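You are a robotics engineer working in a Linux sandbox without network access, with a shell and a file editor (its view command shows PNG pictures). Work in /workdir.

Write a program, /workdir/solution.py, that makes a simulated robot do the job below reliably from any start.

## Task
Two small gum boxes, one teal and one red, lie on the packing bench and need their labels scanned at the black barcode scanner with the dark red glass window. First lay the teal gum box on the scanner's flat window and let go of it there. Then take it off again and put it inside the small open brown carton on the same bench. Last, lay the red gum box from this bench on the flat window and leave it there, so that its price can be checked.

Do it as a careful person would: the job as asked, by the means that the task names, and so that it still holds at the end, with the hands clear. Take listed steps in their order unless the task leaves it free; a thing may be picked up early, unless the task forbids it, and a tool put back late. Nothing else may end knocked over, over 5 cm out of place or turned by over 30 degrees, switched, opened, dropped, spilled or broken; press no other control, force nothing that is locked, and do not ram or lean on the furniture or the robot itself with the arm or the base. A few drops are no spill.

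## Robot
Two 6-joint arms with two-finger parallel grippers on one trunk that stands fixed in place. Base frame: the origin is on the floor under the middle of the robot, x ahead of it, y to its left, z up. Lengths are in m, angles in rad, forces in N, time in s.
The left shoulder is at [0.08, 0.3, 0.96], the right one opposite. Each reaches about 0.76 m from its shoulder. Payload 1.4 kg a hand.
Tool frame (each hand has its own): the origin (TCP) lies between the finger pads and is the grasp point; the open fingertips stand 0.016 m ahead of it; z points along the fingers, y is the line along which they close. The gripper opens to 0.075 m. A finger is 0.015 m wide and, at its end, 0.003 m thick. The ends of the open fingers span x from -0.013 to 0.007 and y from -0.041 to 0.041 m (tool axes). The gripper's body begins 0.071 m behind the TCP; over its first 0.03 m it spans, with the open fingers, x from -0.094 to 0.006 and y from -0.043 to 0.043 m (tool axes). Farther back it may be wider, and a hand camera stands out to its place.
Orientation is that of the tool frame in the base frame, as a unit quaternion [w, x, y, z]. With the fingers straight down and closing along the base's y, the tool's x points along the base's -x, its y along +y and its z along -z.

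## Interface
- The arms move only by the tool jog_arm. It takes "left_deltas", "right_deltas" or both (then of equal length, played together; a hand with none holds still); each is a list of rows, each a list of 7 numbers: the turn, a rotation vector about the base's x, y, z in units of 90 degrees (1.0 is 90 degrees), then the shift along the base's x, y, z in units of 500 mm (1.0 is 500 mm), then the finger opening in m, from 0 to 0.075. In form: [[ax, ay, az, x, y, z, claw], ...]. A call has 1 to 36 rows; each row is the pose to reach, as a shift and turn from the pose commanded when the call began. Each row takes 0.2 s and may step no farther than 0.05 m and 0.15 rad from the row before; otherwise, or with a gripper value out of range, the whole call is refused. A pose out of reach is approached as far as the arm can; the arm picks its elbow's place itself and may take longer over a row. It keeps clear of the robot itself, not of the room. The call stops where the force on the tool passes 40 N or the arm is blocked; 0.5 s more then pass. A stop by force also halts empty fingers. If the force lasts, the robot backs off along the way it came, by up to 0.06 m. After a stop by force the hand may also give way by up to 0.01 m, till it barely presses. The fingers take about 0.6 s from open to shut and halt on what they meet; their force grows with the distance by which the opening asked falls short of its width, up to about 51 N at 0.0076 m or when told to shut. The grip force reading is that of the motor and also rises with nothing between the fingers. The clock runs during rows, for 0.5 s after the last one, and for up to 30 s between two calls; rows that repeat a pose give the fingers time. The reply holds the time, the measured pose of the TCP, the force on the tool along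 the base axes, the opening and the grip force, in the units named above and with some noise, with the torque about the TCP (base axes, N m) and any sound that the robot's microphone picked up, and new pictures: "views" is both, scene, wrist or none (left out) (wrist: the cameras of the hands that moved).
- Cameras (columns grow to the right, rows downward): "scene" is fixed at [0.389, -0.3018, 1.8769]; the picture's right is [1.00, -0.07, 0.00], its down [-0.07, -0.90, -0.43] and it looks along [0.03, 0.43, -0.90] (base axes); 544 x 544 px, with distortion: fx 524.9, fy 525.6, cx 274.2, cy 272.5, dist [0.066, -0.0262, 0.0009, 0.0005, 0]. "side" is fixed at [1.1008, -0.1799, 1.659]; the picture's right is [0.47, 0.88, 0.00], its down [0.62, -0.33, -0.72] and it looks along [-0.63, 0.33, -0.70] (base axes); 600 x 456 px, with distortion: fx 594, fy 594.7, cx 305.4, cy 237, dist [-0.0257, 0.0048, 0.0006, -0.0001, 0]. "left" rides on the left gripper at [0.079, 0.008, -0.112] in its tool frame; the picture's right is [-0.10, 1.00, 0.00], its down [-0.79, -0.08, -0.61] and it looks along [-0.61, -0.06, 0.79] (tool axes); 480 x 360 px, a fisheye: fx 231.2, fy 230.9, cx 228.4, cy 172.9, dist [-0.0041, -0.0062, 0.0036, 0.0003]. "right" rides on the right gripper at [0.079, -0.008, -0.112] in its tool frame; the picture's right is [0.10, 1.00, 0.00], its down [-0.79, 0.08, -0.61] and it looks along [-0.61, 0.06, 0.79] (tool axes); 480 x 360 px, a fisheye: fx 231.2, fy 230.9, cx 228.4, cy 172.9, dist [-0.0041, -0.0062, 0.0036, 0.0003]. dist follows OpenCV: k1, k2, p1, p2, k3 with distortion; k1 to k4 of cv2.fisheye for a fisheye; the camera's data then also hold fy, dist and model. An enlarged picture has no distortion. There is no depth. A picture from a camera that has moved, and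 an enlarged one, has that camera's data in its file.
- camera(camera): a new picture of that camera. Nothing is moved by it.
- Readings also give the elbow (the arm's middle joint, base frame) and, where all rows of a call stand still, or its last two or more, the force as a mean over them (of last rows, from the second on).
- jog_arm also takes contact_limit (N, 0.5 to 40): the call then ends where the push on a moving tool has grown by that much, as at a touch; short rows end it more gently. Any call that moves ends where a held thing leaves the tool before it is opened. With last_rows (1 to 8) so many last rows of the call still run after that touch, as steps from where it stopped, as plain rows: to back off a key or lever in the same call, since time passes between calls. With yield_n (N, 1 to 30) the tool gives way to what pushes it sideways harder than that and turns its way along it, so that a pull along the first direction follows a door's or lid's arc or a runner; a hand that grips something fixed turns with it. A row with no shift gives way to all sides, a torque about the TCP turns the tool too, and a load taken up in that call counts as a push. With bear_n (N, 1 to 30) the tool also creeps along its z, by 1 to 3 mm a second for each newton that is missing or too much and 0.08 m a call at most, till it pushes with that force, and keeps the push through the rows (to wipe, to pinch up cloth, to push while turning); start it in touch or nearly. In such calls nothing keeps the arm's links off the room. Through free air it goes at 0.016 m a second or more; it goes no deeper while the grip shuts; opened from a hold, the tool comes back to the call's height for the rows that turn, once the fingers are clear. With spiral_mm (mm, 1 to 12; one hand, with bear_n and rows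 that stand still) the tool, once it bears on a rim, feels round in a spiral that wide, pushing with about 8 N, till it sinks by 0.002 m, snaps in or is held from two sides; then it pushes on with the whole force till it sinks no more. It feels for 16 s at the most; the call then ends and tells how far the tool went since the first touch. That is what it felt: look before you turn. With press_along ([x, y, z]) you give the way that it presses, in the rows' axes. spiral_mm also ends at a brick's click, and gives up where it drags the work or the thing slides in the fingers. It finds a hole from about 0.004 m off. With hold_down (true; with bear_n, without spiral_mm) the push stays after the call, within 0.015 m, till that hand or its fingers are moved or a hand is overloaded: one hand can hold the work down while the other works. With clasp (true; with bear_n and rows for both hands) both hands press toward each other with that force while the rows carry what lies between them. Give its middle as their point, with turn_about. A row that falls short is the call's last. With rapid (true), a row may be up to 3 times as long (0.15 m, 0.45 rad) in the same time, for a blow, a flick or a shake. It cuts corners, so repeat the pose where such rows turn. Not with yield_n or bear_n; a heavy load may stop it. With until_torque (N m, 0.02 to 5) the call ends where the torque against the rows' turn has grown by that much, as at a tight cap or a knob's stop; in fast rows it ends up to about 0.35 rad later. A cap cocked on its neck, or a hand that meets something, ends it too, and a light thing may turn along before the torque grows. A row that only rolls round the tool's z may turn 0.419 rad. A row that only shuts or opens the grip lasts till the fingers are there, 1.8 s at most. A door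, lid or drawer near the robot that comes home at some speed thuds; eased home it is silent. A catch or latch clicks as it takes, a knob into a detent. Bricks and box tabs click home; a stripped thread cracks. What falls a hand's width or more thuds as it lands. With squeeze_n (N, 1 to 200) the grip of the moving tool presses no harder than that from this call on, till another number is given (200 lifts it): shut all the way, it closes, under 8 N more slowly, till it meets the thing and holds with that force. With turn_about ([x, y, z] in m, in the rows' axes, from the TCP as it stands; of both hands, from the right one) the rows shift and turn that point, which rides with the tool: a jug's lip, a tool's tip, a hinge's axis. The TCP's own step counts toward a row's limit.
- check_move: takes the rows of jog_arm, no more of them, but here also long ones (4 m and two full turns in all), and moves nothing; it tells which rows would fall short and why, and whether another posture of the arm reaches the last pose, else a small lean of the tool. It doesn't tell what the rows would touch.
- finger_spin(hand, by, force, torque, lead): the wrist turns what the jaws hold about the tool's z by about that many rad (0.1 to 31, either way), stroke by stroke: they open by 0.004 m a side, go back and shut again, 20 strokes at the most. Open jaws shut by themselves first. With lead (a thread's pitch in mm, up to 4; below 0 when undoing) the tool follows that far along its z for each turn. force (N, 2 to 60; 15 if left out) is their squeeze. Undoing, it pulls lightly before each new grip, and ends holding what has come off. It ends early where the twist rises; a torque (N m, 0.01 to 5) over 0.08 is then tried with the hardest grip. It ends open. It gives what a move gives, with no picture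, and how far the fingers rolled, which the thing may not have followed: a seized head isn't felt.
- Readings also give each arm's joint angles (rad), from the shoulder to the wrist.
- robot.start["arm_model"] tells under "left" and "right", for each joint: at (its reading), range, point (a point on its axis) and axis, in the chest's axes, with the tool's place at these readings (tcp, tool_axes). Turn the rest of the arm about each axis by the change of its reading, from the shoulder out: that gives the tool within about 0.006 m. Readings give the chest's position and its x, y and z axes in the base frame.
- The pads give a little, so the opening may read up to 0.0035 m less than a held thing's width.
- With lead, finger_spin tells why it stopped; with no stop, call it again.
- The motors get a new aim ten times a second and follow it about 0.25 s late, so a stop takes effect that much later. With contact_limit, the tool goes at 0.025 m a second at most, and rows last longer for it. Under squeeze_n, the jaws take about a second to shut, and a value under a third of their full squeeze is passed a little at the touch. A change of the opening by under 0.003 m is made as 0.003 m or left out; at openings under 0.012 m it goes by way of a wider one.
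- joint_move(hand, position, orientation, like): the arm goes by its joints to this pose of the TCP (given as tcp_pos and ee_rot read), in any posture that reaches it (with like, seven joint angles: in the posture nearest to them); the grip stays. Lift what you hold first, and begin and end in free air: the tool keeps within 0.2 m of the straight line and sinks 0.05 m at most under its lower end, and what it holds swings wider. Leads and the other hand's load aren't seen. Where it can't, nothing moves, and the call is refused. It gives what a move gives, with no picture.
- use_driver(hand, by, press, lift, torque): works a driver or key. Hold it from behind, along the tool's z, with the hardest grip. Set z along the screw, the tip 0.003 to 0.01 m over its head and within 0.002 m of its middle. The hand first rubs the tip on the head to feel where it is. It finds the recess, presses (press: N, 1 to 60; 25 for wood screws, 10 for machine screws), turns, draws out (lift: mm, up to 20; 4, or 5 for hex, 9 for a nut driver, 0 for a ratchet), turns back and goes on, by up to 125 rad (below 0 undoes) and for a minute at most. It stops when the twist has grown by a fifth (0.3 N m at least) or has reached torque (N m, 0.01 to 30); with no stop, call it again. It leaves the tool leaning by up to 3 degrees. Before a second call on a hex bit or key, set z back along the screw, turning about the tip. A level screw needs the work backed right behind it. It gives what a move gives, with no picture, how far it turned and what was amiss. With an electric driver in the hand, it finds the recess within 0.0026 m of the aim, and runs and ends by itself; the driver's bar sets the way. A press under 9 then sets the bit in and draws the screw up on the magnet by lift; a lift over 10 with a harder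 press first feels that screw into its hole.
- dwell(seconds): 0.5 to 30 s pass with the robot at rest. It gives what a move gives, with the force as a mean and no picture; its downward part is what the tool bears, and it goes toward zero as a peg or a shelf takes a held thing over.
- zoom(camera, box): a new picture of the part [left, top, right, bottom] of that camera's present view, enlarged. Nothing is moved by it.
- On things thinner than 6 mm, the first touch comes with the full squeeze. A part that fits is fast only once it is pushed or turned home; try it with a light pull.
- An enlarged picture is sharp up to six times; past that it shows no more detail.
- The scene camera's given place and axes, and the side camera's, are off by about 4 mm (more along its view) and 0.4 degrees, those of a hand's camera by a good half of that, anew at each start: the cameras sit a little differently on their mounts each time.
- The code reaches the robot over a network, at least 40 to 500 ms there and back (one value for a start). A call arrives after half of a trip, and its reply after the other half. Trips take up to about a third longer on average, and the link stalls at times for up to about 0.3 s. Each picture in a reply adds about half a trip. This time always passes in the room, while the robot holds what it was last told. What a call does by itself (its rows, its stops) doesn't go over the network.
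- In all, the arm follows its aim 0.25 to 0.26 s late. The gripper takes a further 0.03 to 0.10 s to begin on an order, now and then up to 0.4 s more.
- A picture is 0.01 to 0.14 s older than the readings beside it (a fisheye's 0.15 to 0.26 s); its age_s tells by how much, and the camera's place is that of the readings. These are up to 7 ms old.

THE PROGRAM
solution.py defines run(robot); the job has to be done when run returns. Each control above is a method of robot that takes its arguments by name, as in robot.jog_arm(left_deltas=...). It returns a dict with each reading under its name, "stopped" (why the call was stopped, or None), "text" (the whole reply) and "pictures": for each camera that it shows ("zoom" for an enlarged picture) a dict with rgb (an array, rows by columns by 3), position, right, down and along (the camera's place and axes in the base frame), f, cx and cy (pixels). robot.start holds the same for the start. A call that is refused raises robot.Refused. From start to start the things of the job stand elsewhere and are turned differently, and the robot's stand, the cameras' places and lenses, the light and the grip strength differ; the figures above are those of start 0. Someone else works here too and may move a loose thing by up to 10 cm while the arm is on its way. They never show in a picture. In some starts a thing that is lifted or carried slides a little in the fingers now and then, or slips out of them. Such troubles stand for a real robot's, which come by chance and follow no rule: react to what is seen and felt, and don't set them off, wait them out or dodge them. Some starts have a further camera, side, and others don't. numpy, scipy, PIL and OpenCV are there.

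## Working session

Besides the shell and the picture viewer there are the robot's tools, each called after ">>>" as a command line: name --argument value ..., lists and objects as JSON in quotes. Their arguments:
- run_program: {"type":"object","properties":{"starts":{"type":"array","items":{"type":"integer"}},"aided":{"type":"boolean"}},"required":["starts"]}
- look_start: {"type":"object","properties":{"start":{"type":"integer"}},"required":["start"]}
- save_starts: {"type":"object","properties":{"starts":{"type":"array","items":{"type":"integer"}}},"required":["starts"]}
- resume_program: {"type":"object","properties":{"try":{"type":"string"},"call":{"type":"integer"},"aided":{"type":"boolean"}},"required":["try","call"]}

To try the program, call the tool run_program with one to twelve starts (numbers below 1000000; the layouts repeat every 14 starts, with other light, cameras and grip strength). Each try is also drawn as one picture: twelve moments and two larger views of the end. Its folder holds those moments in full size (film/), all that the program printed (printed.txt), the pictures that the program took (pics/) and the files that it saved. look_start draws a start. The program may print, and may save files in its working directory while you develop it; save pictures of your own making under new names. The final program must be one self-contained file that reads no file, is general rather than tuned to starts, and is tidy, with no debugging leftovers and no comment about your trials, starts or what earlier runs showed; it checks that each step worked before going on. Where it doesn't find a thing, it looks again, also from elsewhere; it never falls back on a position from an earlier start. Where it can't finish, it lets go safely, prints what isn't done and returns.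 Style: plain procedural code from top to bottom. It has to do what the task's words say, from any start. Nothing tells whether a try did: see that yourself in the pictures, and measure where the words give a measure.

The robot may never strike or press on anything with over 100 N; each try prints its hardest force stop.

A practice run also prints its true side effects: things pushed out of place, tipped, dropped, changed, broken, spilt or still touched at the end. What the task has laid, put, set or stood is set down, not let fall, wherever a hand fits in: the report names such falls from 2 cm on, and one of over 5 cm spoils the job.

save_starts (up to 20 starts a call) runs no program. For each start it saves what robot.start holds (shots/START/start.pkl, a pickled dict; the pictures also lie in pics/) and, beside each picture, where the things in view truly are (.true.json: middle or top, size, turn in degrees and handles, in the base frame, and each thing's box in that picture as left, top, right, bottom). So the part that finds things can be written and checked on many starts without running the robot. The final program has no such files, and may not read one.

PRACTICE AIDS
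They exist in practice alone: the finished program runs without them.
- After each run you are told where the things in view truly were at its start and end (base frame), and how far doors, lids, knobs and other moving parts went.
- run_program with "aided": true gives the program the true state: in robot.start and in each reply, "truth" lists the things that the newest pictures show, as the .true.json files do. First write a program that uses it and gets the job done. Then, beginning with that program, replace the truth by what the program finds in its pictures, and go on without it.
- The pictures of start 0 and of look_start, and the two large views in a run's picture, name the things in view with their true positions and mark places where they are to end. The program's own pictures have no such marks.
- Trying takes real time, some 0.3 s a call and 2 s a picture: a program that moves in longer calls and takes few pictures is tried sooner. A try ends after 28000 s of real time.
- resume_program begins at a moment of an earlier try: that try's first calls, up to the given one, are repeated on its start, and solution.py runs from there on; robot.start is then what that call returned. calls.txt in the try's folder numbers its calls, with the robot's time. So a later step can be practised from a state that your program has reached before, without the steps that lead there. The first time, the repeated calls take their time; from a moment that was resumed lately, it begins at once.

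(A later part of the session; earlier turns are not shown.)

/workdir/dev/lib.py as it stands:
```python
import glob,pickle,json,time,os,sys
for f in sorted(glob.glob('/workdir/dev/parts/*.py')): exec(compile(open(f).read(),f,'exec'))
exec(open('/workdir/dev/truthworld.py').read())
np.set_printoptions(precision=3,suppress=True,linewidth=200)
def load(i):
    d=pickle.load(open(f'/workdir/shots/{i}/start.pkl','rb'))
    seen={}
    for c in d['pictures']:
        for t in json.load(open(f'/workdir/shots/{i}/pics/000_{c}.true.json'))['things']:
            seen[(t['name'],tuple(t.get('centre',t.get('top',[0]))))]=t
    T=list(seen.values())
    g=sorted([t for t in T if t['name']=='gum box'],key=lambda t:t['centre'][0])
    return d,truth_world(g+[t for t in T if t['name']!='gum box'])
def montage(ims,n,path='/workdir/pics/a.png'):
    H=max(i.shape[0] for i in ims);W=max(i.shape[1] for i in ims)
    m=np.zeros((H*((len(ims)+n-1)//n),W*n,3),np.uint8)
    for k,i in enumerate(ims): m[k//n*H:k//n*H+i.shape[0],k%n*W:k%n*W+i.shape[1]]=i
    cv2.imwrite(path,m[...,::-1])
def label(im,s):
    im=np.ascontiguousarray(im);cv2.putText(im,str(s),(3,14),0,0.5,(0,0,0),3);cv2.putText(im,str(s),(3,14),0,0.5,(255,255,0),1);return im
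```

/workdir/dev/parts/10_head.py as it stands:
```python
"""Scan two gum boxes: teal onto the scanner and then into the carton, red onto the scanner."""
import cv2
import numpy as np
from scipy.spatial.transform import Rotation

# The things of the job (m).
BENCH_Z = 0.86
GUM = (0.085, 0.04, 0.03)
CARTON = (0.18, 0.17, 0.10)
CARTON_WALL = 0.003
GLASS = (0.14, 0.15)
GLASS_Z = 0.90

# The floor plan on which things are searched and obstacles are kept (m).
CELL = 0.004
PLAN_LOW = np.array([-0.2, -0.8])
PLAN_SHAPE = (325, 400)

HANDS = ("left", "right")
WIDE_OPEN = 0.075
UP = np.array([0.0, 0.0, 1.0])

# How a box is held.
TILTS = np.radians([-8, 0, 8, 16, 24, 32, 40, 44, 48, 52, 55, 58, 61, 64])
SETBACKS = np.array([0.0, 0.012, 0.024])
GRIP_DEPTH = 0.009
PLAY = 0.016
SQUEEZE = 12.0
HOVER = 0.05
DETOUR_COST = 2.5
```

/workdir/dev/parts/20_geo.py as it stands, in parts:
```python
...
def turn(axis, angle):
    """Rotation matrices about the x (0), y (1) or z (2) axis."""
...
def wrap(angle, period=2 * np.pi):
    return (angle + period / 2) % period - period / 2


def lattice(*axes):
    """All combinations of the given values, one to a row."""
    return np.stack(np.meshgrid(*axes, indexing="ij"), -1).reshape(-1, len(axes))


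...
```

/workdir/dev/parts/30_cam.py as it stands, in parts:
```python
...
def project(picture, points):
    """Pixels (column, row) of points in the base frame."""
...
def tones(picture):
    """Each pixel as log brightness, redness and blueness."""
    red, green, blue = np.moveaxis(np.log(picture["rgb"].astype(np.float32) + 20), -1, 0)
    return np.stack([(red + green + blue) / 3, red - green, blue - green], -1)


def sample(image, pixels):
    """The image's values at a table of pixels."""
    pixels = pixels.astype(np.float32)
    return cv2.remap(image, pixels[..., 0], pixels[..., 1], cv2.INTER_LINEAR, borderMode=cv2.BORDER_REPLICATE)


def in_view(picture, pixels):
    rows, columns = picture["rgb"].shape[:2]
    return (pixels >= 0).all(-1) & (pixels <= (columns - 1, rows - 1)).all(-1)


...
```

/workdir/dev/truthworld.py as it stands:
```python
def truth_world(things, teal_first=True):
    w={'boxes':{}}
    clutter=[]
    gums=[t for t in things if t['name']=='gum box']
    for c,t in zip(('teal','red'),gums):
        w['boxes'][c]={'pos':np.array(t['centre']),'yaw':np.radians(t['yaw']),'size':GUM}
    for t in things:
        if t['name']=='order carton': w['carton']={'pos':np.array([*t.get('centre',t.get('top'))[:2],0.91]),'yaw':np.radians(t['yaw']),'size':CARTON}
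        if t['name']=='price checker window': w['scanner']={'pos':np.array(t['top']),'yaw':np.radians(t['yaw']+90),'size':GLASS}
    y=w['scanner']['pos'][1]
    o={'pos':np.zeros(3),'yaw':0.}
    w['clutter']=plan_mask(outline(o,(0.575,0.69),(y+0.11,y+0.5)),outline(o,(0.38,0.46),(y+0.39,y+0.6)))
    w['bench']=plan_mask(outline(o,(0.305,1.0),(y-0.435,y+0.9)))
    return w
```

View /workdir/pics/a.png

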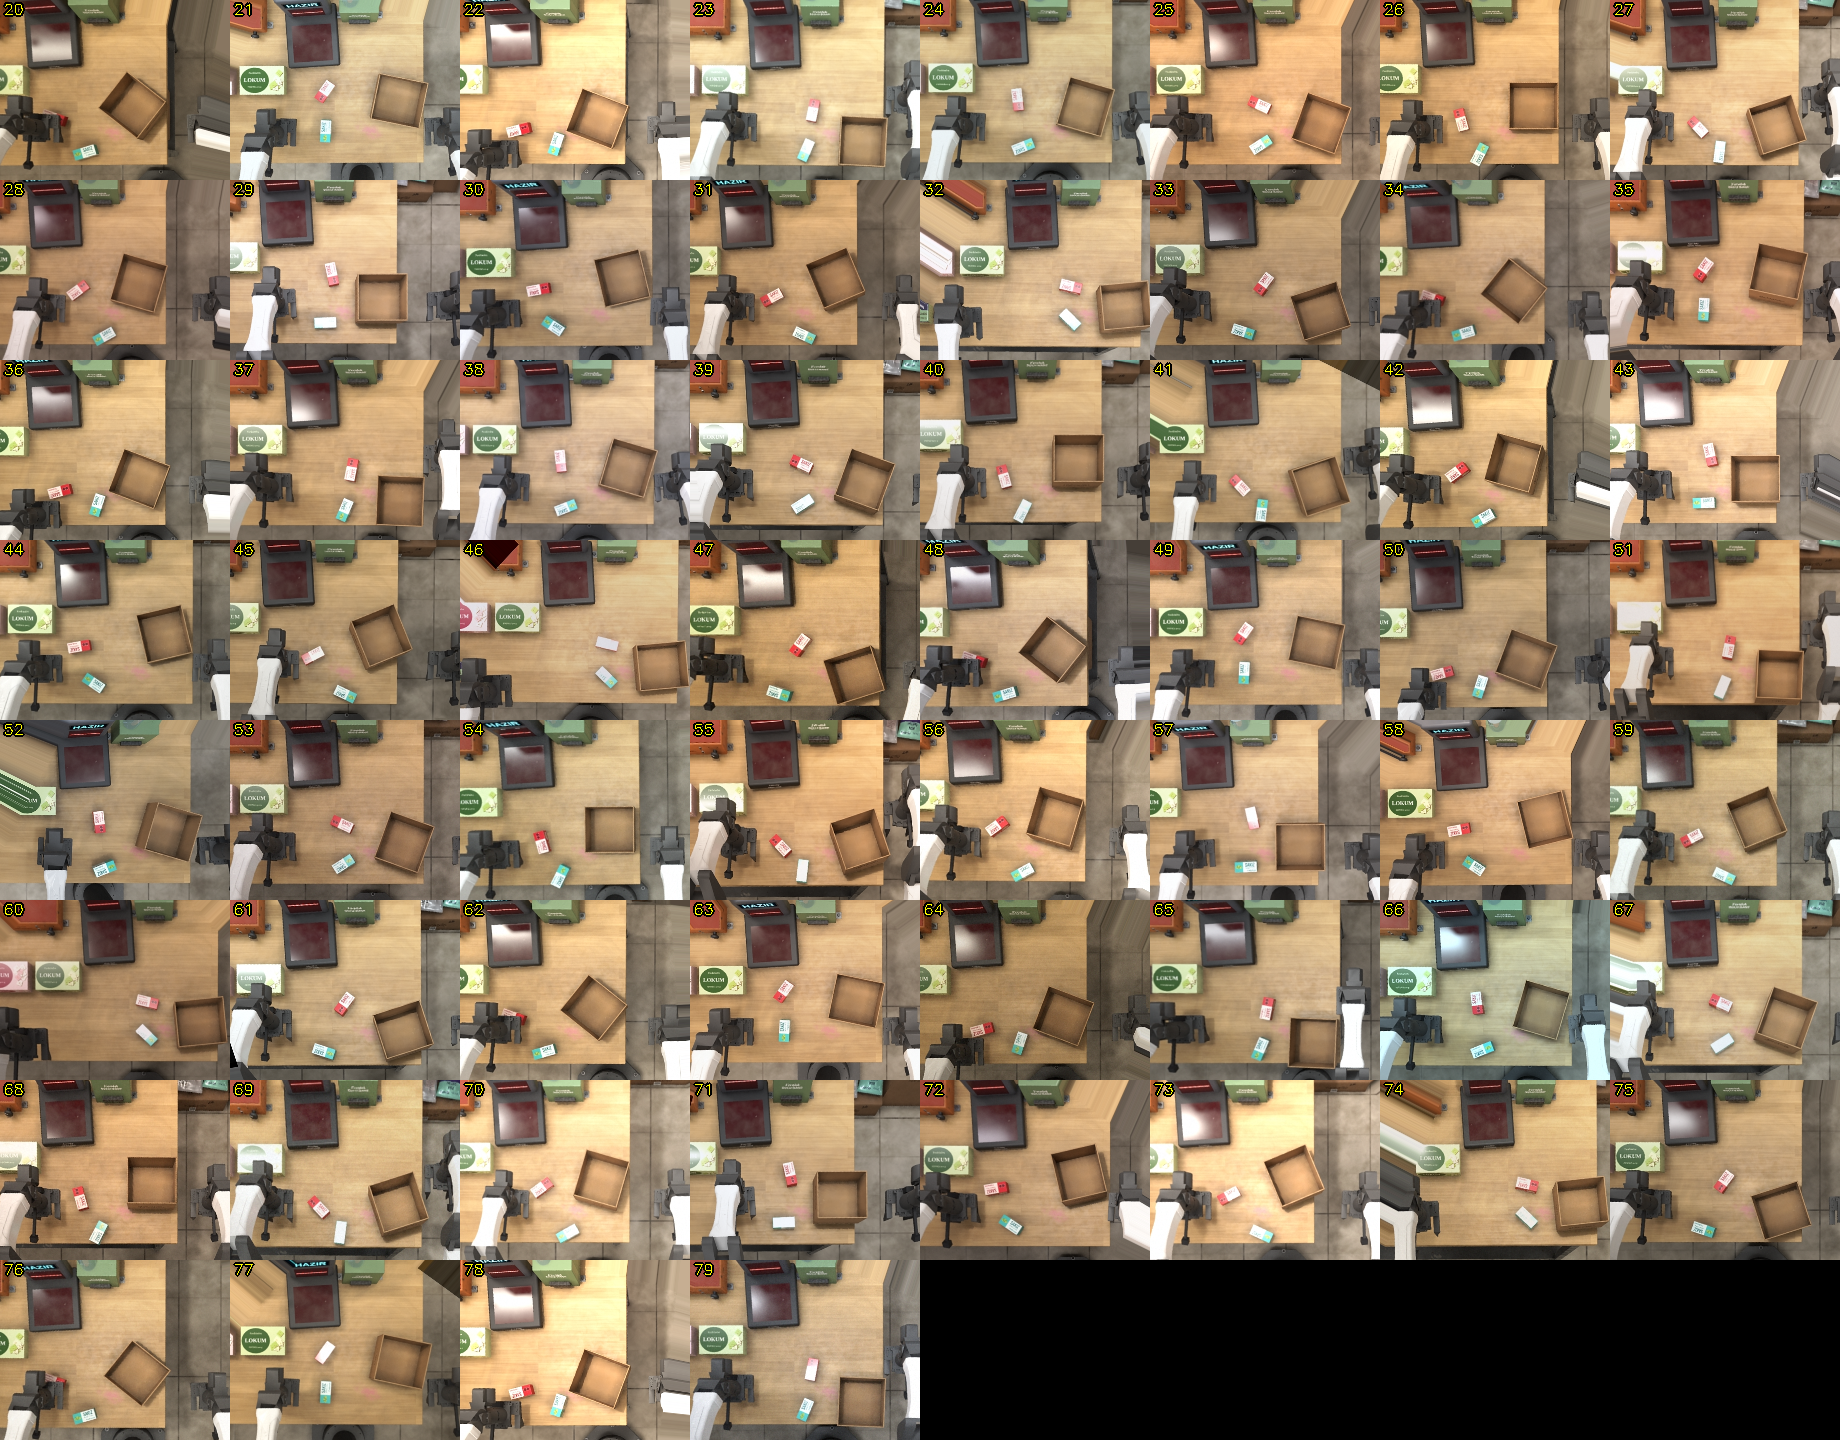

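```bash
cd /workdir; cat > dev/parts/32_fit.py <<'E'

# ---------------------------------------------------------------- fitting outlines

def find_rectangles(picture, z, size, weights, count):
    """The level rectangles of this size at height z whose four sides best follow edges in the picture."""
    step, half, middle = 0.0025, 220, np.array([0.58, 0.0])
    flat = lattice(np.arange(-half, half), np.arange(-half, half)).reshape(2 * half, 2 * half, 2) * step
    pixels = project(picture, np.dstack([middle + flat, np.full(flat.shape[:2], z)]))
    plan = sample(tones(picture) * np.float32(weights), pixels)
    a, b = np.rint(np.array(size[:2]) / 2 / step).astype(int)
    found = []
    for yaw in np.radians(np.arange(0, 180, 4)):
        where = flat @ turn(2, yaw)[:2, :2].T
        turned = sample(plan, where[..., ::-1] / step + half)
        across, along = (np.tanh(np.linalg.norm(cv2.Sobel(turned, -1, 1 - k, k), axis=-1) / 4) for k in (0, 1))
        long = cv2.dilate(cv2.blur(across - 0.7 * along, (1, 2 * a - 3)), np.ones((1, 3)))
        short = cv2.dilate(cv2.blur(along - 0.7 * across, (2 * b - 3, 1)), np.ones((3, 1)))
        sides = np.array([np.roll(long, b, 1), np.roll(long, -b, 1), np.roll(short, a, 0), np.roll(short, -a, 0)])
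        score = (sides.mean(0) + sides.min(0)) / 2
        peaks = (score == cv2.dilate(score, np.ones((7, 7)))) & (score > 0.15)
        found += [(value, *(middle + xy), yaw) for value, xy in zip(score[peaks], where[peaks])]
    best = []
    for _, x, y, yaw in sorted(found, reverse=True):
        pos = np.array([x, y, z])
        if (len(best) < count and SEARCH_X[0] < x < SEARCH_X[1] and abs(y) < SEARCH_Y
                and all(np.linalg.norm(pos - other["pos"]) > 0.012 for other in best)):
            best.append({"pos": pos, "yaw": yaw, "size": size})
    return best


def visible_edges(size, eye):
    """The edges of a box that are seen from eye, both in the box's own axes."""
    half = np.array(size) / 2
    edges = []
    for axis in range(3):
        i, j = (axis + 1) % 3, (axis + 2) % 3
        for a, b in lattice((-1, 1), (-1, 1)):
            if a * eye[i] > half[i] or b * eye[j] > half[j]:
                ends = np.zeros((2, 3))
                ends[:, axis], ends[:, i], ends[:, j] = (-1, 1), a, b
                edges.append(ends * half)
    return np.array(edges)


def rim_edges(size, z):
    corners = np.array([[-1, -1, 0], [1, -1, 0], [1, 1, 0], [-1, 1, 0]]) * [size[0] / 2, size[1] / 2, 0] + z * UP
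    return np.stack([corners, np.roll(corners, 1, 0)], 1)


def fit_edges(picture, edges, pos, rot, spread, weights, hidden=None):
    """Shift and turn a set of edges until they lie on edges in the picture.

    spread tells how far off the pose may be, in m along and rad about the base's axes.
    Gives the pose and the share of the edges that the picture bears out."""
    random = np.random.default_rng(0)
    image = tones(picture) * np.float32(weights)
    pieces = np.concatenate([np.linspace(a, b, 6 * max(3, int(np.linalg.norm(b - a) / 0.02)) + 2)[1:-1]
                             for a, b in edges]).reshape(-1, 6, 3)
    spread, change, support = np.array(spread), np.zeros(6), 0.0

    def pixels_at(delta):
        return project(picture, pos + delta[:3] + pieces @ (Rotation.from_rotvec(delta[3:]).as_matrix() @ rot).T)

    for scale in (1.0, 0.4, 0.15):
        pixels = pixels_at(change)
        tangent = pixels[:, -1] - pixels[:, 0]
        normal = tangent[:, ::-1] * (1, -1) / (np.linalg.norm(tangent, axis=1, keepdims=True) + 1e-9)
        slopes = np.stack([((pixels_at(change + delta).mean(1) - pixels.mean(1)) * normal).sum(1) * 100
                           for delta in np.diag(spread) / 100])
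        weight = np.sqrt(np.linalg.norm(tangent, axis=1)) * in_view(picture, pixels).all(1)
        if hidden is not None:
            weight *= sample(hidden, pixels).max(1) == 0
        if np.count_nonzero(weight) < 6:
            return pos, rot, 0.0
        weight /= weight.sum()
        reach = int(min(3 * scale * np.linalg.norm(slopes, axis=0).max() + 6, 200))
        offsets = np.arange(-reach - 1, reach + 2)
        lines = pixels[:, :, None] + normal[:, None, None] * offsets[:, None]
        profile = sample(cv2.GaussianBlur(image, (0, 0), 0.8), lines.reshape(-1, len(offsets), 2))
        jump = np.tanh(np.linalg.norm(profile[:, 2:] - profile[:, :-2], axis=-1))
        jump = jump.reshape(len(pieces), 6, -1).mean(1)
        tries = random.normal(0, scale, (4000, 6))
        for blur in np.geomspace(max(reach / 14, 1.0), 0.6, 9):
            table = cv2.GaussianBlur(cv2.dilate(jump, np.ones((1, 2 * int(blur) + 1))), (0, 0), blur, sigmaY=0.01)
            at = np.stack(np.broadcast_arrays(tries @ slopes + reach, np.arange(len(pieces))), -1)
            score = sample(table, at) @ weight - 0.006 * ((tries + change / spread) ** 2).sum(1)
            elite = tries[np.argsort(-score)[:80]]
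            jitter = (elite[random.integers(80, size=2000)] - elite[random.integers(80, size=2000)]) * 0.5
            tries = np.vstack([elite, elite[random.integers(80, size=2000)] + jitter])
        change = change + elite[0] * spread
        at = np.stack([elite[0] @ slopes + reach, np.arange(len(pieces))], -1)
        support = sample(cv2.dilate(jump, np.ones((1, 3))), at[None])[0] @ weight
    return pos + change[:3], Rotation.from_rotvec(change[3:]).as_matrix() @ rot, support


def fit_level(picture, thing, edges, weights, slack=0.004):
    """Refine the place and turn of a thing that stands level."""
    spread = [slack, slack, 1e-5, 1e-5, 1e-5, 2 * slack / thing["size"][0]]
    pos, rot, support = fit_edges(picture, edges, thing["pos"], turn(2, thing["yaw"]), spread, weights)
    return {**thing, "pos": pos, "yaw": np.arctan2(rot[1, 0], rot[0, 0]), "support": support}


def patch(picture, thing, xs, ys, z=0.0):
    """The tones at points on a level patch given in a thing's own axes."""
    points = thing["pos"] + lattice(xs, ys, (z,)) @ turn(2, thing["yaw"]).T
    return sample(tones(picture), project(picture, points)[None])[0]

E
cat >> dev/parts/10_head.py <<'E'
SEARCH_X = (0.27, 0.92)
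SEARCH_Y = 0.5
BY_COLOUR = (2.5, 6.0, 6.0)
BY_SHADE = (6.0, 4.0, 4.0)

E
cat > dev/t4.py <<'E'
exec(open('/workdir/dev/lib.py').read())
def rank(c,t,z,per):
    for k,x in enumerate(c):
        if np.linalg.norm(x['pos'][:2]-t['pos'][:2])<0.025 and abs(wrap(x['yaw']-t['yaw'],per))<0.15: return k,x
    return -1,None
for i in range(int(sys.argv[1]),int(sys.argv[2])):
    d,w=load(i);p=d['pictures']['scene'];t0=time.time()
    cb=find_rectangles(p,0.89,GUM,BY_COLOUR,30);cc=find_rectangles(p,0.96,(0.177,0.167,0.1),BY_SHADE,30);cg=find_rectangles(p,0.9,GLASS,BY_SHADE,30)
    s=f'{i} {time.time()-t0:.1f}s '
    for n,c,t,per in (('teal',cb,w['boxes']['teal'],np.pi),('red',cb,w['boxes'].get('red',w['boxes']['teal']),np.pi),('carton',cc,w['carton'],np.pi/2),('glass',cg,w['scanner'],np.pi/2)):
        k,x=rank(c,t,0,per)
        s+=f' | {n} {k}'+(f" {((x['pos']-t['pos'])[:2]*1000).round()}" if x else '')
    print(s)
E
python3 dev/t4.py 0 30
```

```text
0 1.8s  | teal 0 [8. 2.] | red 1 [10.  0.] | carton 0 [11. -3.] | glass 0 [13.  5.]
1 1.8s  | teal 0 [2. 6.] | red 1 [-1.  8.] | carton 0 [-0.  8.] | glass 0 [0. 9.]
2 1.8s  | teal 0 [ 3. -5.] | red 1 [ 3. -2.] | carton 0 [-1. -3.] | glass 1 [ 6. -3.]
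3 1.7s  | teal 0 [10.  7.] | red 1 [9. 9.] | carton 0 [ 5. 12.] | glass 1 [ 8. 10.]
4 1.7s  | teal 0 [ 2. -3.] | red 1 [ 2. -3.] | carton 0 [ 1. -4.] | glass 0 [ 3. -4.]
5 1.7s  | teal 0 [-1.  7.] | red 1 [1. 8.] | carton 0 [-0.  7.] | glass 0 [ 2. 12.]
6 1.8s  | teal 0 [-3.  0.] | red -1 | carton 0 [-4.  2.] | glass 0 [-7.  1.]
7 1.8s  | teal 0 [-5.  1.] | red 1 [-3. -1.] | carton 0 [-6. -2.] | glass 0 [-4. -1.]
8 1.8s  | teal 0 [1. 1.] | red 1 [1. 2.] | carton 0 [5. 1.] | glass 0 [1. 2.]
9 1.8s  | teal 0 [  4. -11.] | red 1 [ 2. -9.] | carton 0 [ 4. -9.] | glass 0 [ 4. -8.]
10 1.8s  | teal 0 [-11.   4.] | red 1 [-11.   1.] | carton 0 [-12.   3.] | glass 0 [-10.   1.]
11 1.7s  | teal 0 [5. 5.] | red 1 [6. 5.] | carton 0 [6. 4.] | glass 1 [10.  5.]
12 1.7s  | teal 0 [ -4. -10.] | red 1 [ -4. -12.] | carton 0 [ -5. -10.] | glass 1 [ -5. -11.]
13 1.8s  | teal 0 [ 2. -6.] | red 1 [ 4. -8.] | carton 0 [  3. -10.] | glass 1 [ 3. -6.]
14 1.8s  | teal 0 [4. 5.] | red 1 [2. 7.] | carton 0 [5. 6.] | glass 0 [5. 9.]
15 1.8s  | teal 0 [-5. -5.] | red 1 [-3. -6.] | carton 0 [-5. -7.] | glass 0 [-6. -4.]
16 1.8s  | teal 0 [-2.  7.] | red 1 [-3.  4.] | carton 0 [-3.  7.] | glass 1 [-0.  9.]
17 1.8s  | teal 0 [4. 1.] | red 1 [ 5. -1.] | carton 0 [ 3. -2.] | glass 0 [ 4. -1.]
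18 1.7s  | teal 0 [5. 4.] | red 1 [7. 6.] | carton 0 [2. 7.] | glass 0 [5. 1.]
19 1.7s  | teal 1 [8. 3.] | red 0 [9. 6.] | carton 0 [9. 4.] | glass 0 [5. 7.]
20 1.7s  | teal 0 [-3.  0.] | red 14 [ -9. -15.] | carton 0 [1. 1.] | glass 0 [-2.  4.]
21 1.7s  | teal 0 [ 7. -8.] | red 1 [ 6. -5.] | carton 0 [ 8. -7.] | glass 0 [ 3. -6.]
22 1.7s  | teal 0 [4. 8.] | red 1 [3. 7.] | carton 0 [1. 6.] | glass 0 [6. 7.]
23 1.7s  | teal 0 [-3. -8.] | red 1 [-5. -7.] | carton 0 [-5. -5.] | glass 0 [ -6. -12.]
24 1.7s  | teal 0 [ 7. -0.] | red 1 [ 7. -1.] | carton 0 [ 7. -0.] | glass 0 [11. -0.]
25 1.7s  | teal 0 [-1.  1.] | red 1 [2. 1.] | carton 0 [-0.  1.] | glass 0 [0. 4.]
26 1.7s  | teal 0 [1. 5.] | red 1 [3. 6.] | carton 0 [2. 3.] | glass 0 [7. 4.]
27 1.7s  | teal 0 [-3.  9.] | red 1 [-3.  6.] | carton 0 [-7. 17.] | glass 1 [-7.  6.]
28 1.7s  | teal 0 [-1.  2.] | red 1 [2. 3.] | carton 0 [-1.  3.] | glass 0 [1. 2.]
29 1.7s  | teal 0 [5. 1.] | red 1 [5. 1.] | carton 0 [2. 3.] | glass 1 [ 9. -0.]
```

```bash
cd /workdir; cat > dev/parts/34_find.py <<'E'

# ---------------------------------------------------------------- finding the things

def bench_tone(picture):
    """The tone of the bare bench, which fills most of the space between the hands."""
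    middle = {"pos": np.array([0.5, 0.05, BENCH_Z]), "yaw": 0.0}
    return np.median(patch(picture, middle, np.linspace(-0.17, 0.17, 30), np.linspace(-0.22, 0.22, 30)), 0)


def ring(picture, thing, grow):
    """The tones along a thing's outline, grown by some length."""
    x, y = np.array(thing["size"][:2]) / 2 + grow
    return np.vstack([patch(picture, thing, (-x, x), np.linspace(-y, y, 12)),
                      patch(picture, thing, np.linspace(-x, x, 12), (-y, y))])


def wooden(relative):
    """Whether tones, taken relative to the bench's, could be wood or card."""
    return (np.abs(relative[..., 1]) < 0.15) & (np.abs(relative[..., 2]) < 0.17) & (relative[..., 0] > -0.9)


def find_scanner(picture):
    """The flat glass: a dark red or gleaming rectangle in a black frame. Its x axis points at the tower."""
    wood = bench_tone(picture)
    for glass in find_rectangles(picture, GLASS_Z, GLASS, BY_SHADE, 15):
        frame, pane = ring(picture, glass, 0.01), ring(picture, glass, -0.015)
        black = (frame[:, 0] < wood[0] - 0.35) & (frame[:, 2] > wood[2] + 0.1)
        lit = pane - np.median(frame, 0)
        if black.mean() > 0.7 and ((lit[:, 1] > 0.1) | (lit[:, 0] > 0.4)).mean() > 0.7:
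            glass["yaw"] = wrap(glass["yaw"], np.pi / 2)
            return fit_level(picture, glass, rim_edges(GLASS, 0.0), BY_SHADE)
    return None


def carton_edges(eye):
    """The carton's rim and what is seen of its foot from eye, in its own axes from the middle of its mouth."""
    edges = []
    for axis, side in ((0, -1), (0, 1), (1, -1), (1, 1)):
        outside = side * eye[axis] > CARTON[axis] / 2
        ends = np.zeros((2, 3))
        ends[:, axis] = side * (CARTON[axis] / 2 - (0 if outside else CARTON_WALL))
        ends[:, 1 - axis] = np.array([-1, 1]) * (CARTON[1 - axis] / 2 - CARTON_WALL)
        edges.append(ends)
        foot = ends * np.where(np.arange(3) == axis, 1, 0.45) - CARTON[2] * UP
        through = foot + (eye - foot) * CARTON[2] / (eye[2] + CARTON[2])
        if outside or (np.abs(through[:, :2]) < np.array(CARTON[:2]) / 2).all():
            edges.append(foot)
    return np.array(edges)


def seen_from(picture, thing):
    return (picture["position"] - thing["pos"]) @ turn(2, thing["yaw"])


def find_carton(picture):
    """The carton, by its mouth: a rectangle of the right size with shaded brown card inside."""
    wood, fits = bench_tone(picture), []
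    for mouth in find_rectangles(picture, BENCH_Z + CARTON[2], np.array(CARTON) - CARTON_WALL, BY_SHADE, 8):
        inside = ring(picture, mouth, -0.012) - wood
        brown = (np.abs(inside[:, 1] - 0.1) < 0.2) & (np.abs(inside[:, 2]) < 0.17)
        if brown.mean() > 0.7 and np.median(inside[:, 0]) < -0.15 and len(fits) < 4:
            for quarter in (0, np.pi / 2):
                guess = {**mouth, "yaw": mouth["yaw"] + quarter, "size": CARTON}
                fits.append(fit_level(picture, guess, carton_edges(seen_from(picture, guess)), BY_SHADE))
    best = max(fits, key=lambda fit: fit["support"], default=None)
    return best if best and best["support"] > 0.45 else None

E
cat > dev/t5.py <<'E'
exec(open('/workdir/dev/lib.py').read())
for i in range(int(sys.argv[1]),int(sys.argv[2])):
    d,w=load(i);p=d['pictures'][sys.argv[3]];t0=time.time()
    g=find_scanner(p);c=find_carton(p)
    cb=find_rectangles(p,0.89,GUM,BY_COLOUR,4)
    cb=[fit_level(p,{**b,'pos':b['pos']-0.015*UP},visible_edges(GUM,seen_from(p,b)),BY_COLOUR) for b in cb]
    t=w['boxes']['teal'];b=min(cb,key=lambda b:np.linalg.norm(b['pos']-t['pos']));e=(b['pos']-t['pos'])[:2]
    s=f"{i} {time.time()-t0:.1f}s box {(e*1000).round()} {np.degrees(wrap(b['yaw']-t['yaw'],np.pi)):.0f} {np.array([x['support'] for x in cb]).round(2)}"
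    for n,x,t in (('carton',c,w['carton']),('glass',g,w['scanner'])):
        s+=f" | {n} "+(f"{(((x['pos']-t['pos'])[:2]-e)*1000).round()} {np.degrees(wrap(x['yaw']-t['yaw'],np.pi)):.0f} {x['support']:.2f}" if x else 'NONE')
    print(s)
E
export OMP_NUM_THREADS=1; (python3 dev/t5.py 0 40 scene > /tmp/a.txt &  python3 dev/t5.py 40 80 scene > /tmp/b.txt; wait); cat /tmp/a.txt /tmp/b.txt | sed 's/\. \+/ /g; s/\.\]/]/g; s/\[ \+/[/g'
```

```text
0 2.3s box [8 2] 1 [0.9  0.89 0.48 0.65] | carton [3 -3] -0 0.89 | glass [6 2] -1 0.90
1 2.2s box [1 6] 2 [0.91 0.87 0.72 0.57] | carton [-0 2] 1 0.89 | glass [-1 2] -0 0.87
2 2.1s box [3 -4] -0 [0.88 0.89 0.46 0.53] | carton [0 0] 0 0.92 | glass [3 1] -0 0.79
3 2.3s box [9 7] 1 [0.91 0.81 0.46 0.64] | carton [-1 1] 0 0.94 | glass [-1 2] -0 0.78
4 2.2s box [2 -4] -0 [0.84 0.86 0.48 0.63] | carton [-1 0] -0 0.89 | glass [0 0] -0 0.88
5 2.3s box [-1 9] -0 [0.93 0.84 0.59 0.84] | carton [1 -2] -0 0.91 | glass [3 3] -0 0.78
6 2.3s box [-3 0] 2 [0.89 0.49 0.57 0.35] | carton [-0 2] 0 0.92 | glass [-2 1] -0 0.76
7 2.3s box [-5 0] -1 [0.8  0.82 0.67 0.41] | carton [-0 -4] 0 0.89 | glass [2 -1] -1 0.78
8 2.3s box [1 1] 0 [0.91 0.88 0 0.36] | carton [1 1] -0 0.93 | glass NONE
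9 2.2s box [4 -11] -1 [0.88 0.78 0.49 0.44] | carton [-0 2] -0 0.88 | glass [-0 2] 0 0.85
10 2.3s box [-12 5] 0 [0.92 0.83 0.51 0.75] | carton [-2 -1] -1 0.91 | glass [1 -4] -1 0.81
11 2.3s box [5 5] 1 [0.84 0.85 0.49 0.75] | carton [-1 -3] -0 0.86 | glass [5 -0] -0 0.75
12 2.2s box [-3 -10] -1 [0.89 0.93 0.59 0.58] | carton [0 -1] 0 0.91 | glass [-1 -2] -0 0.81
13 2.3s box [4 -7] -1 [0.85 0.92 0.37 0.39] | carton [-1 -0] 0 0.86 | glass [0 1] -0 0.77
14 2.2s box [3 6] 1 [0.91 0.86 0.55 0.51] | carton [2 -1] -1 0.91 | glass [1 3] -0 0.75
15 2.2s box [-6 -5] 1 [0.88 0.8  0.59 0.46] | carton [1 -0] 0 0.86 | glass [-0 0] -0 0.80
16 2.2s box [-2 7] 0 [0.87 0.87 0.51 0.5 ] | carton [0 -1] 0 0.90 | glass [-0 -0] -0 0.77
17 2.2s box [4 1] -1 [0.91 0.85 0.49 0.63] | carton [-0 -4] 0 0.91 | glass [-1 -2] -0 0.81
18 2.2s box [7 4] 0 [0.82 0.86 0.44 0.61] | carton [-2 2] -0 0.85 | glass [-2 -1] -0 0.86
19 2.2s box [7 6] 1 [0.84 0.9  0.43 0.45] | carton [-2 -3] -0 0.87 | glass [-1 1] -0 0.78
20 2.3s box [-2 1] 0 [0.93 0.5  0.54 0.53] | carton [1 0] 1 0.85 | glass [0 3] 0 0.88
21 2.3s box [5 -6] -1 [0.84 0.83 0.39 0.73] | carton [2 -0] 0 0.88 | glass [2 2] -0 0.81
22 2.3s box [4 8] -1 [0.8  0.93 0.4  0.44] | carton [-2 -2] -0 0.91 | glass [1 -1] -1 0.80
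23 2.2s box [-4 -6] 1 [0.83 0.77 0.61 0.48] | carton [-2 -3] -1 0.87 | glass [-2 -6] -0 0.79
24 2.2s box [8 1] -0 [0.91 0.78 0.52 0.61] | carton [-2 -5] -0 0.88 | glass [0 1] -0 0.80
25 2.2s box [1 2] 1 [0.92 0.9  0.55 0.57] | carton [-0 0] 0 0.88 | glass [-0 2] -0 0.80
26 2.2s box [1 5] -1 [0.93 0.9  0.55 0.48] | carton [3 -2] -0 0.96 | glass [3 2] -0 0.82
27 2.3s box [-3 8] -1 [0.84 0.85 0.6  0.42] | carton [-2 3] 0 0.94 | glass [-5 -3] -1 0.83
28 2.2s box [0 3] -0 [0.9  0.82 0.52 0.54] | carton [-3 -2] -0 0.86 | glass [-1 1] 0 0.78
29 2.2s box [5 1] 0 [0.81 0.83 0.42 0.56] | carton [-2 0] 0 0.88 | glass [2 -0] -0 0.79
30 2.2s box [-7 -1] 0 [0.87 0.9  0.72 0.43] | carton [3 -4] 1 0.90 | glass [2 2] -0 0.81
31 2.3s box [-2 -1] -1 [0.93 0.83 0.63 0.62] | carton [-1 0] -0 0.88 | glass [-1 -1] 0 0.76
32 2.3s box [-7 -15] -2 [0.76 0.81 0.57 0.49] | carton [-1 1] -0 0.85 | glass [1 -2] -0 0.87
33 2.3s box [-2 3] 0 [0.93 0.85 0.46 0.42] | carton [2 -0] 0 0.86 | glass [2 1] -0 0.80
34 2.3s box [-0 9] 2 [0.91 0.71 0.38 0.36] | carton [1 -3] 1 0.88 | glass [2 3] -0 0.76
35 2.3s box [2 -0] 1 [0.86 0.82 0.5  0.82] | carton [-1 -3] -0 0.86 | glass [4 -3] -0 0.76
36 2.3s box [-3 5] -2 [0.83 0.92 0.57 0.48] | carton [-0 -0] 0 0.92 | glass [-2 1] -0 0.74
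37 2.2s box [-2 -5] -1 [0.85 0.87 0.48 0.43] | carton [-1 -1] -0 0.84 | glass [0 -0] -0 0.78
38 2.2s box [3 -10] 0 [0.9  0.77 0.52 0.57] | carton [-4 -2] -0 0.81 | glass [-3 -2] -0 0.77
39 2.3s box [-1 -3] 0 [0.82 0.84 0.54 0.45] | carton [-1 -0] 0 0.91 | glass [1 -1] -0 0.80
40 2.2s box [10 -4] 1 [0.86 0.88 0.57 0.42] | carton [2 -3] -1 0.92 | glass [7 2] -0 0.80
41 2.1s box [7 2] 1 [0.92 0.84 0.49 0.71] | carton [-4 8] -89 0.83 | glass [-0 0] -0 0.87
42 2.2s box [-9 0] 1 [0.89 0.92 0.5  0.66] | carton [1 0] 0 0.88 | glass [-1 3] -0 0.88
43 2.3s box [5 0] -0 [0.88 0.83 0.44 0.49] | carton [-1 -1] 0 0.87 | glass [-2 1] -0 0.86
44 2.2s box [2 -1] -0 [0.9  0.91 0.55 0.44] | carton [1 -1] 0 0.93 | glass [3 -1] -1 0.77
45 2.3s box [3 -1] -1 [0.92 0.85 0.67 0.56] | carton [-2 -1] -1 0.89 | glass [4 -2] -0 0.76
46 2.3s box [6 -1] -0 [0.88 0.79 0.44 0.52] | carton [-3 -0] 0 0.92 | glass [3 -3] -1 0.89
47 2.4s box [-5 16] 1 [0.92 0.86 0.86 0.59] | carton [2 -6] 0 0.91 | glass [7 1] -0 0.85
48 2.4s box [-8 1] 2 [0.94 0.45 0.61 0.71] | carton [2 -2] 1 0.91 | glass [4 3] 0 0.78
49 2.3s box [-2 -1] 1 [0.86 0.84 0.73 0.68] | carton [-1 -2] 0 0.87 | glass [-2 -0] -0 0.81
50 2.3s box [-11 -0] 0 [0.93 0.9  0.58 0.76] | carton [1 0] 0 0.88 | glass [-1 4] -0 0.80
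51 2.3s box [5 9] 1 [0.79 0.9  0.57 0.46] | carton [-2 -5] -0 0.86 | glass [0 -0] 0 0.84
52 2.2s box [4 2] 0 [0.89 0.86 0.53 0.43] | carton [-2 2] -0 0.89 | glass [-2 -2] -0 0.71
53 2.4s box [3 -8] 1 [0.91 0.91 0.62 0.47] | carton [-0 2] 0 0.91 | glass [-2 -0] -0 0.82
54 2.3s box [-2 -2] -1 [0.9  0.89 0.72 0.74] | carton [2 0] 1 0.91 | glass [-1 6] 0 0.78
55 2.4s box [-2 -5] 1 [0.88 0.94 0.45 0.59] | carton [1 -0] 0 0.91 | glass [1 1] 0 0.85
56 2.3s box [13 5] -1 [0.86 0.92 0.53 0.67] | carton [-4 -1] -0 0.90 | glass [0 -3] -0 0.83
57 2.3s box [-4 -5] -0 [0.88 0.77 0.62 0.58] | carton [2 -0] 1 0.91 | glass [3 1] -0 0.80
58 2.2s box [-4 -0] 0 [0.89 0.92 0.68 0.69] | carton [3 1] 1 0.94 | glass [-1 2] 0 0.85
59 2.4s box [-5 -0] -1 [0.89 0.8  0.61 0.45] | carton [-4 1] -1 0.86 | glass [-4 -3] -0 0.80
60 2.3s box [13 -4] 0 [0.89 0.82 0.45 0.41] | carton [-1 -2] -0 0.86 | glass [0 -2] -0 0.75
61 2.4s box [-3 3] -0 [0.93 0.84 0.57 0.61] | carton [1 1] -0 0.91 | glass [0 1] -0 0.80
62 2.2s box [3 7] 1 [0.94 0.44 0.67 0.54] | carton [-0 -4] 1 0.88 | glass [1 -3] -0 0.77
63 2.3s box [6 -3] -1 [0.85 0.89 0.47 0.46] | carton [1 2] 0 0.93 | glass [-2 0] -0 0.83
64 2.2s box [3 -0] -2 [0.91 0.91 0.79 0.56] | carton [-4 -2] -0 0.94 | glass [-2 -1] 0 0.79
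65 2.3s box [6 9] 1 [0.81 0.85 0.67 0.69] | carton [-2 -2] -1 0.87 | glass [1 1] 0 0.75
66 2.2s box [-5 -0] -1 [0.92 0.81 0.53 0.54] | carton [-2 -1] -0 0.93 | glass [-1 -1] -0 0.73
67 2.3s box [1 2] 1 [0.77 0.69 0.43 0.77] | carton [0 -2] -0 0.85 | glass [4 2] -0 0.84
68 2.3s box [6 8] -1 [0.89 0.94 0.59 0.6 ] | carton [-2 -1] -0 0.92 | glass [1 -1] -0 0.78
69 2.3s box [-9 4] 1 [0.79 0.91 0.47 0.77] | carton [-1 -3] -0 0.90 | glass [4 -3] -0 0.82
70 2.3s box [8 -11] -1 [0.83 0.81 0.62 0.57] | carton [-1 0] -0 0.89 | glass [1 -0] -0 0.81
71 2.4s box [2 9] -0 [0.79 0.9  0.55 0.57] | carton [0 1] 1 0.90 | glass [3 3] 0 0.86
72 2.5s box [-7 8] 0 [0.91 0.86 0.51 0.52] | carton [-0 -4] 0 0.91 | glass [-0 -2] -0 0.78
73 2.4s box [5 9] -1 [0.86 0.83 0.58 0.46] | carton [-1 -2] 1 0.89 | glass [0 3] -0 0.80
74 2.4s box [-1 -2] 2 [0.77 0.86 0.42 0.5 ] | carton [0 1] -0 0.87 | glass [-2 3] 0 0.87
75 2.4s box [9 3] 1 [0.94 0.81 0.51 0.5 ] | carton [0 -1] -0 0.89 | glass [3 2] -0 0.77
76 2.3s box [-13 8] 1 [0.89 0.66 0.55 0.53] | carton [1 -7] 1 0.91 | glass [3 -1] -1 0.83
77 2.4s box [-0 -2] -1 [0.9  0.84 0.54 0.71] | carton [-1 -0] 0 0.86 | glass [1 -1] -0 0.84
78 2.4s box [-4 0] -2 [0.79 0.94 0.41 0.59] | carton [-0 1] 0 0.89 | glass [-4 -1] 0 0.78
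79 2.4s box [1 -4] -1 [0.87 0.79 0.47 0.5 ] | carton [-4 -0] -0 0.89 | glass [-1 1] 0 0.80
```

```bash
cd /workdir; cat > dev/t6.py <<'E'
exec(open('/workdir/dev/lib.py').read())
d,w=load(8);p=d['pictures']['scene'];wood=bench_tone(p);print(wood)
for g in find_rectangles(p,GLASS_Z,GLASS,BY_SHADE,3):
    f,pa=ring(p,g,0.01),ring(p,g,-0.015)
    print(g['pos'],np.percentile(f,[10,50,90],axis=0),np.percentile(pa,[10,50,90],axis=0))
def draw(pic,edges,pos,rot,col,k=1,im=None):
    im=cv2.resize(pic['rgb'],None,fx=k,fy=k,interpolation=cv2.INTER_CUBIC) if im is None else im
    for a,b in edges:
        uv=(project(pic,pos+np.linspace(a,b,10)@rot.T)+0.5)*k-0.5
        cv2.polylines(im,[np.rint(uv*16).astype(np.int32)],False,col,1,cv2.LINE_AA,4)
    return im
L=pickle.load(open('runs/004_start3/log.pkl','rb'))
ims=[]
for i,n,what in ((12,0,'box'),(23,1,'box'),(32,1,'box'),(25,1,'box'),(15,0,'carton'),(26,0,'glass')):
    pic=L[i]['cam'];w=truth_world(L[i]['truth'])
    if what=='box': t=w['boxes'][('teal','red')[n]];e=visible_edges(GUM,seen_from(pic,t));W=BY_COLOUR
    elif what=='carton': t={**w['carton']};t['pos']=t['pos']+0.05*UP;e=carton_edges(seen_from(pic,t));W=BY_SHADE
    else: t=w['scanner'];e=rim_edges(GLASS,0);W=BY_SHADE
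    t0=time.time()
    pos,rot,s=fit_edges(pic,e,t['pos'],turn(2,t['yaw']),[.01,.01,.007,.06,.06,.07],W)
    print(i,(pos-t['pos'])*1000,np.degrees(Rotation.from_matrix(rot@turn(2,t['yaw']).T).as_rotvec()),s,time.time()-t0)
    im=draw(pic,e,t['pos'],turn(2,t['yaw']),(255,255,0),2);draw(pic,e,pos,rot,(0,255,0),2,im);ims.append(im[:460,150:790])
montage(ims,3)
E
python3 dev/t6.py
```

```text
[ 5.067  0.165 -0.232]
[0.773 0.287 0.9  ] [[ 4.543 -0.016  0.01 ]
 [ 4.619 -0.002  0.021]
 [ 4.796  0.009  0.035]] [[ 4.251  0.188 -0.012]
 [ 4.343  0.358  0.011]
 [ 4.663  0.424  0.03 ]]
[ 0.484 -0.053  0.9  ] [[ 4.272  0.243 -0.332]
 [ 4.507  0.265 -0.283]
 [ 4.631  0.288 -0.242]] [[ 4.704  0.2   -0.27 ]
 [ 4.847  0.214 -0.246]
 [ 4.993  0.229 -0.217]]
[0.769 0.306 0.9  ] [[ 4.51  -0.012 -0.24 ]
 [ 4.699  0.049  0.014]
 [ 5.058  0.231  0.029]] [[ 4.294  0.023 -0.008]
 [ 4.454  0.295  0.013]
 [ 4.628  0.391  0.039]]
12 [ 1.95  11.41   4.056] [ 1.405 -2.358  1.197] 0.8301688131089827 0.03155803680419922
23 [ 2.257 -8.404  2.928] [-2.415 -2.025 -1.159] 0.9132177043338743 0.027836322784423828
32 [1.13  1.409 9.406] [-0.169  0.695 -0.296] 0.8413202521105196 0.026317834854125977
25 [ 2.373 -9.3   -0.704] [ 4.327  2.246 -0.61 ] 0.9629639289304409 0.026400089263916016
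15 [5.002 4.036 1.913] [ 0.652 -2.104  1.993] 0.8155445322032002 0.033567190170288086
26 [-16.956   9.351  18.822] [ 0.    -2.537 -1.785] 0.7891537803256287 0.027851343154907227
```

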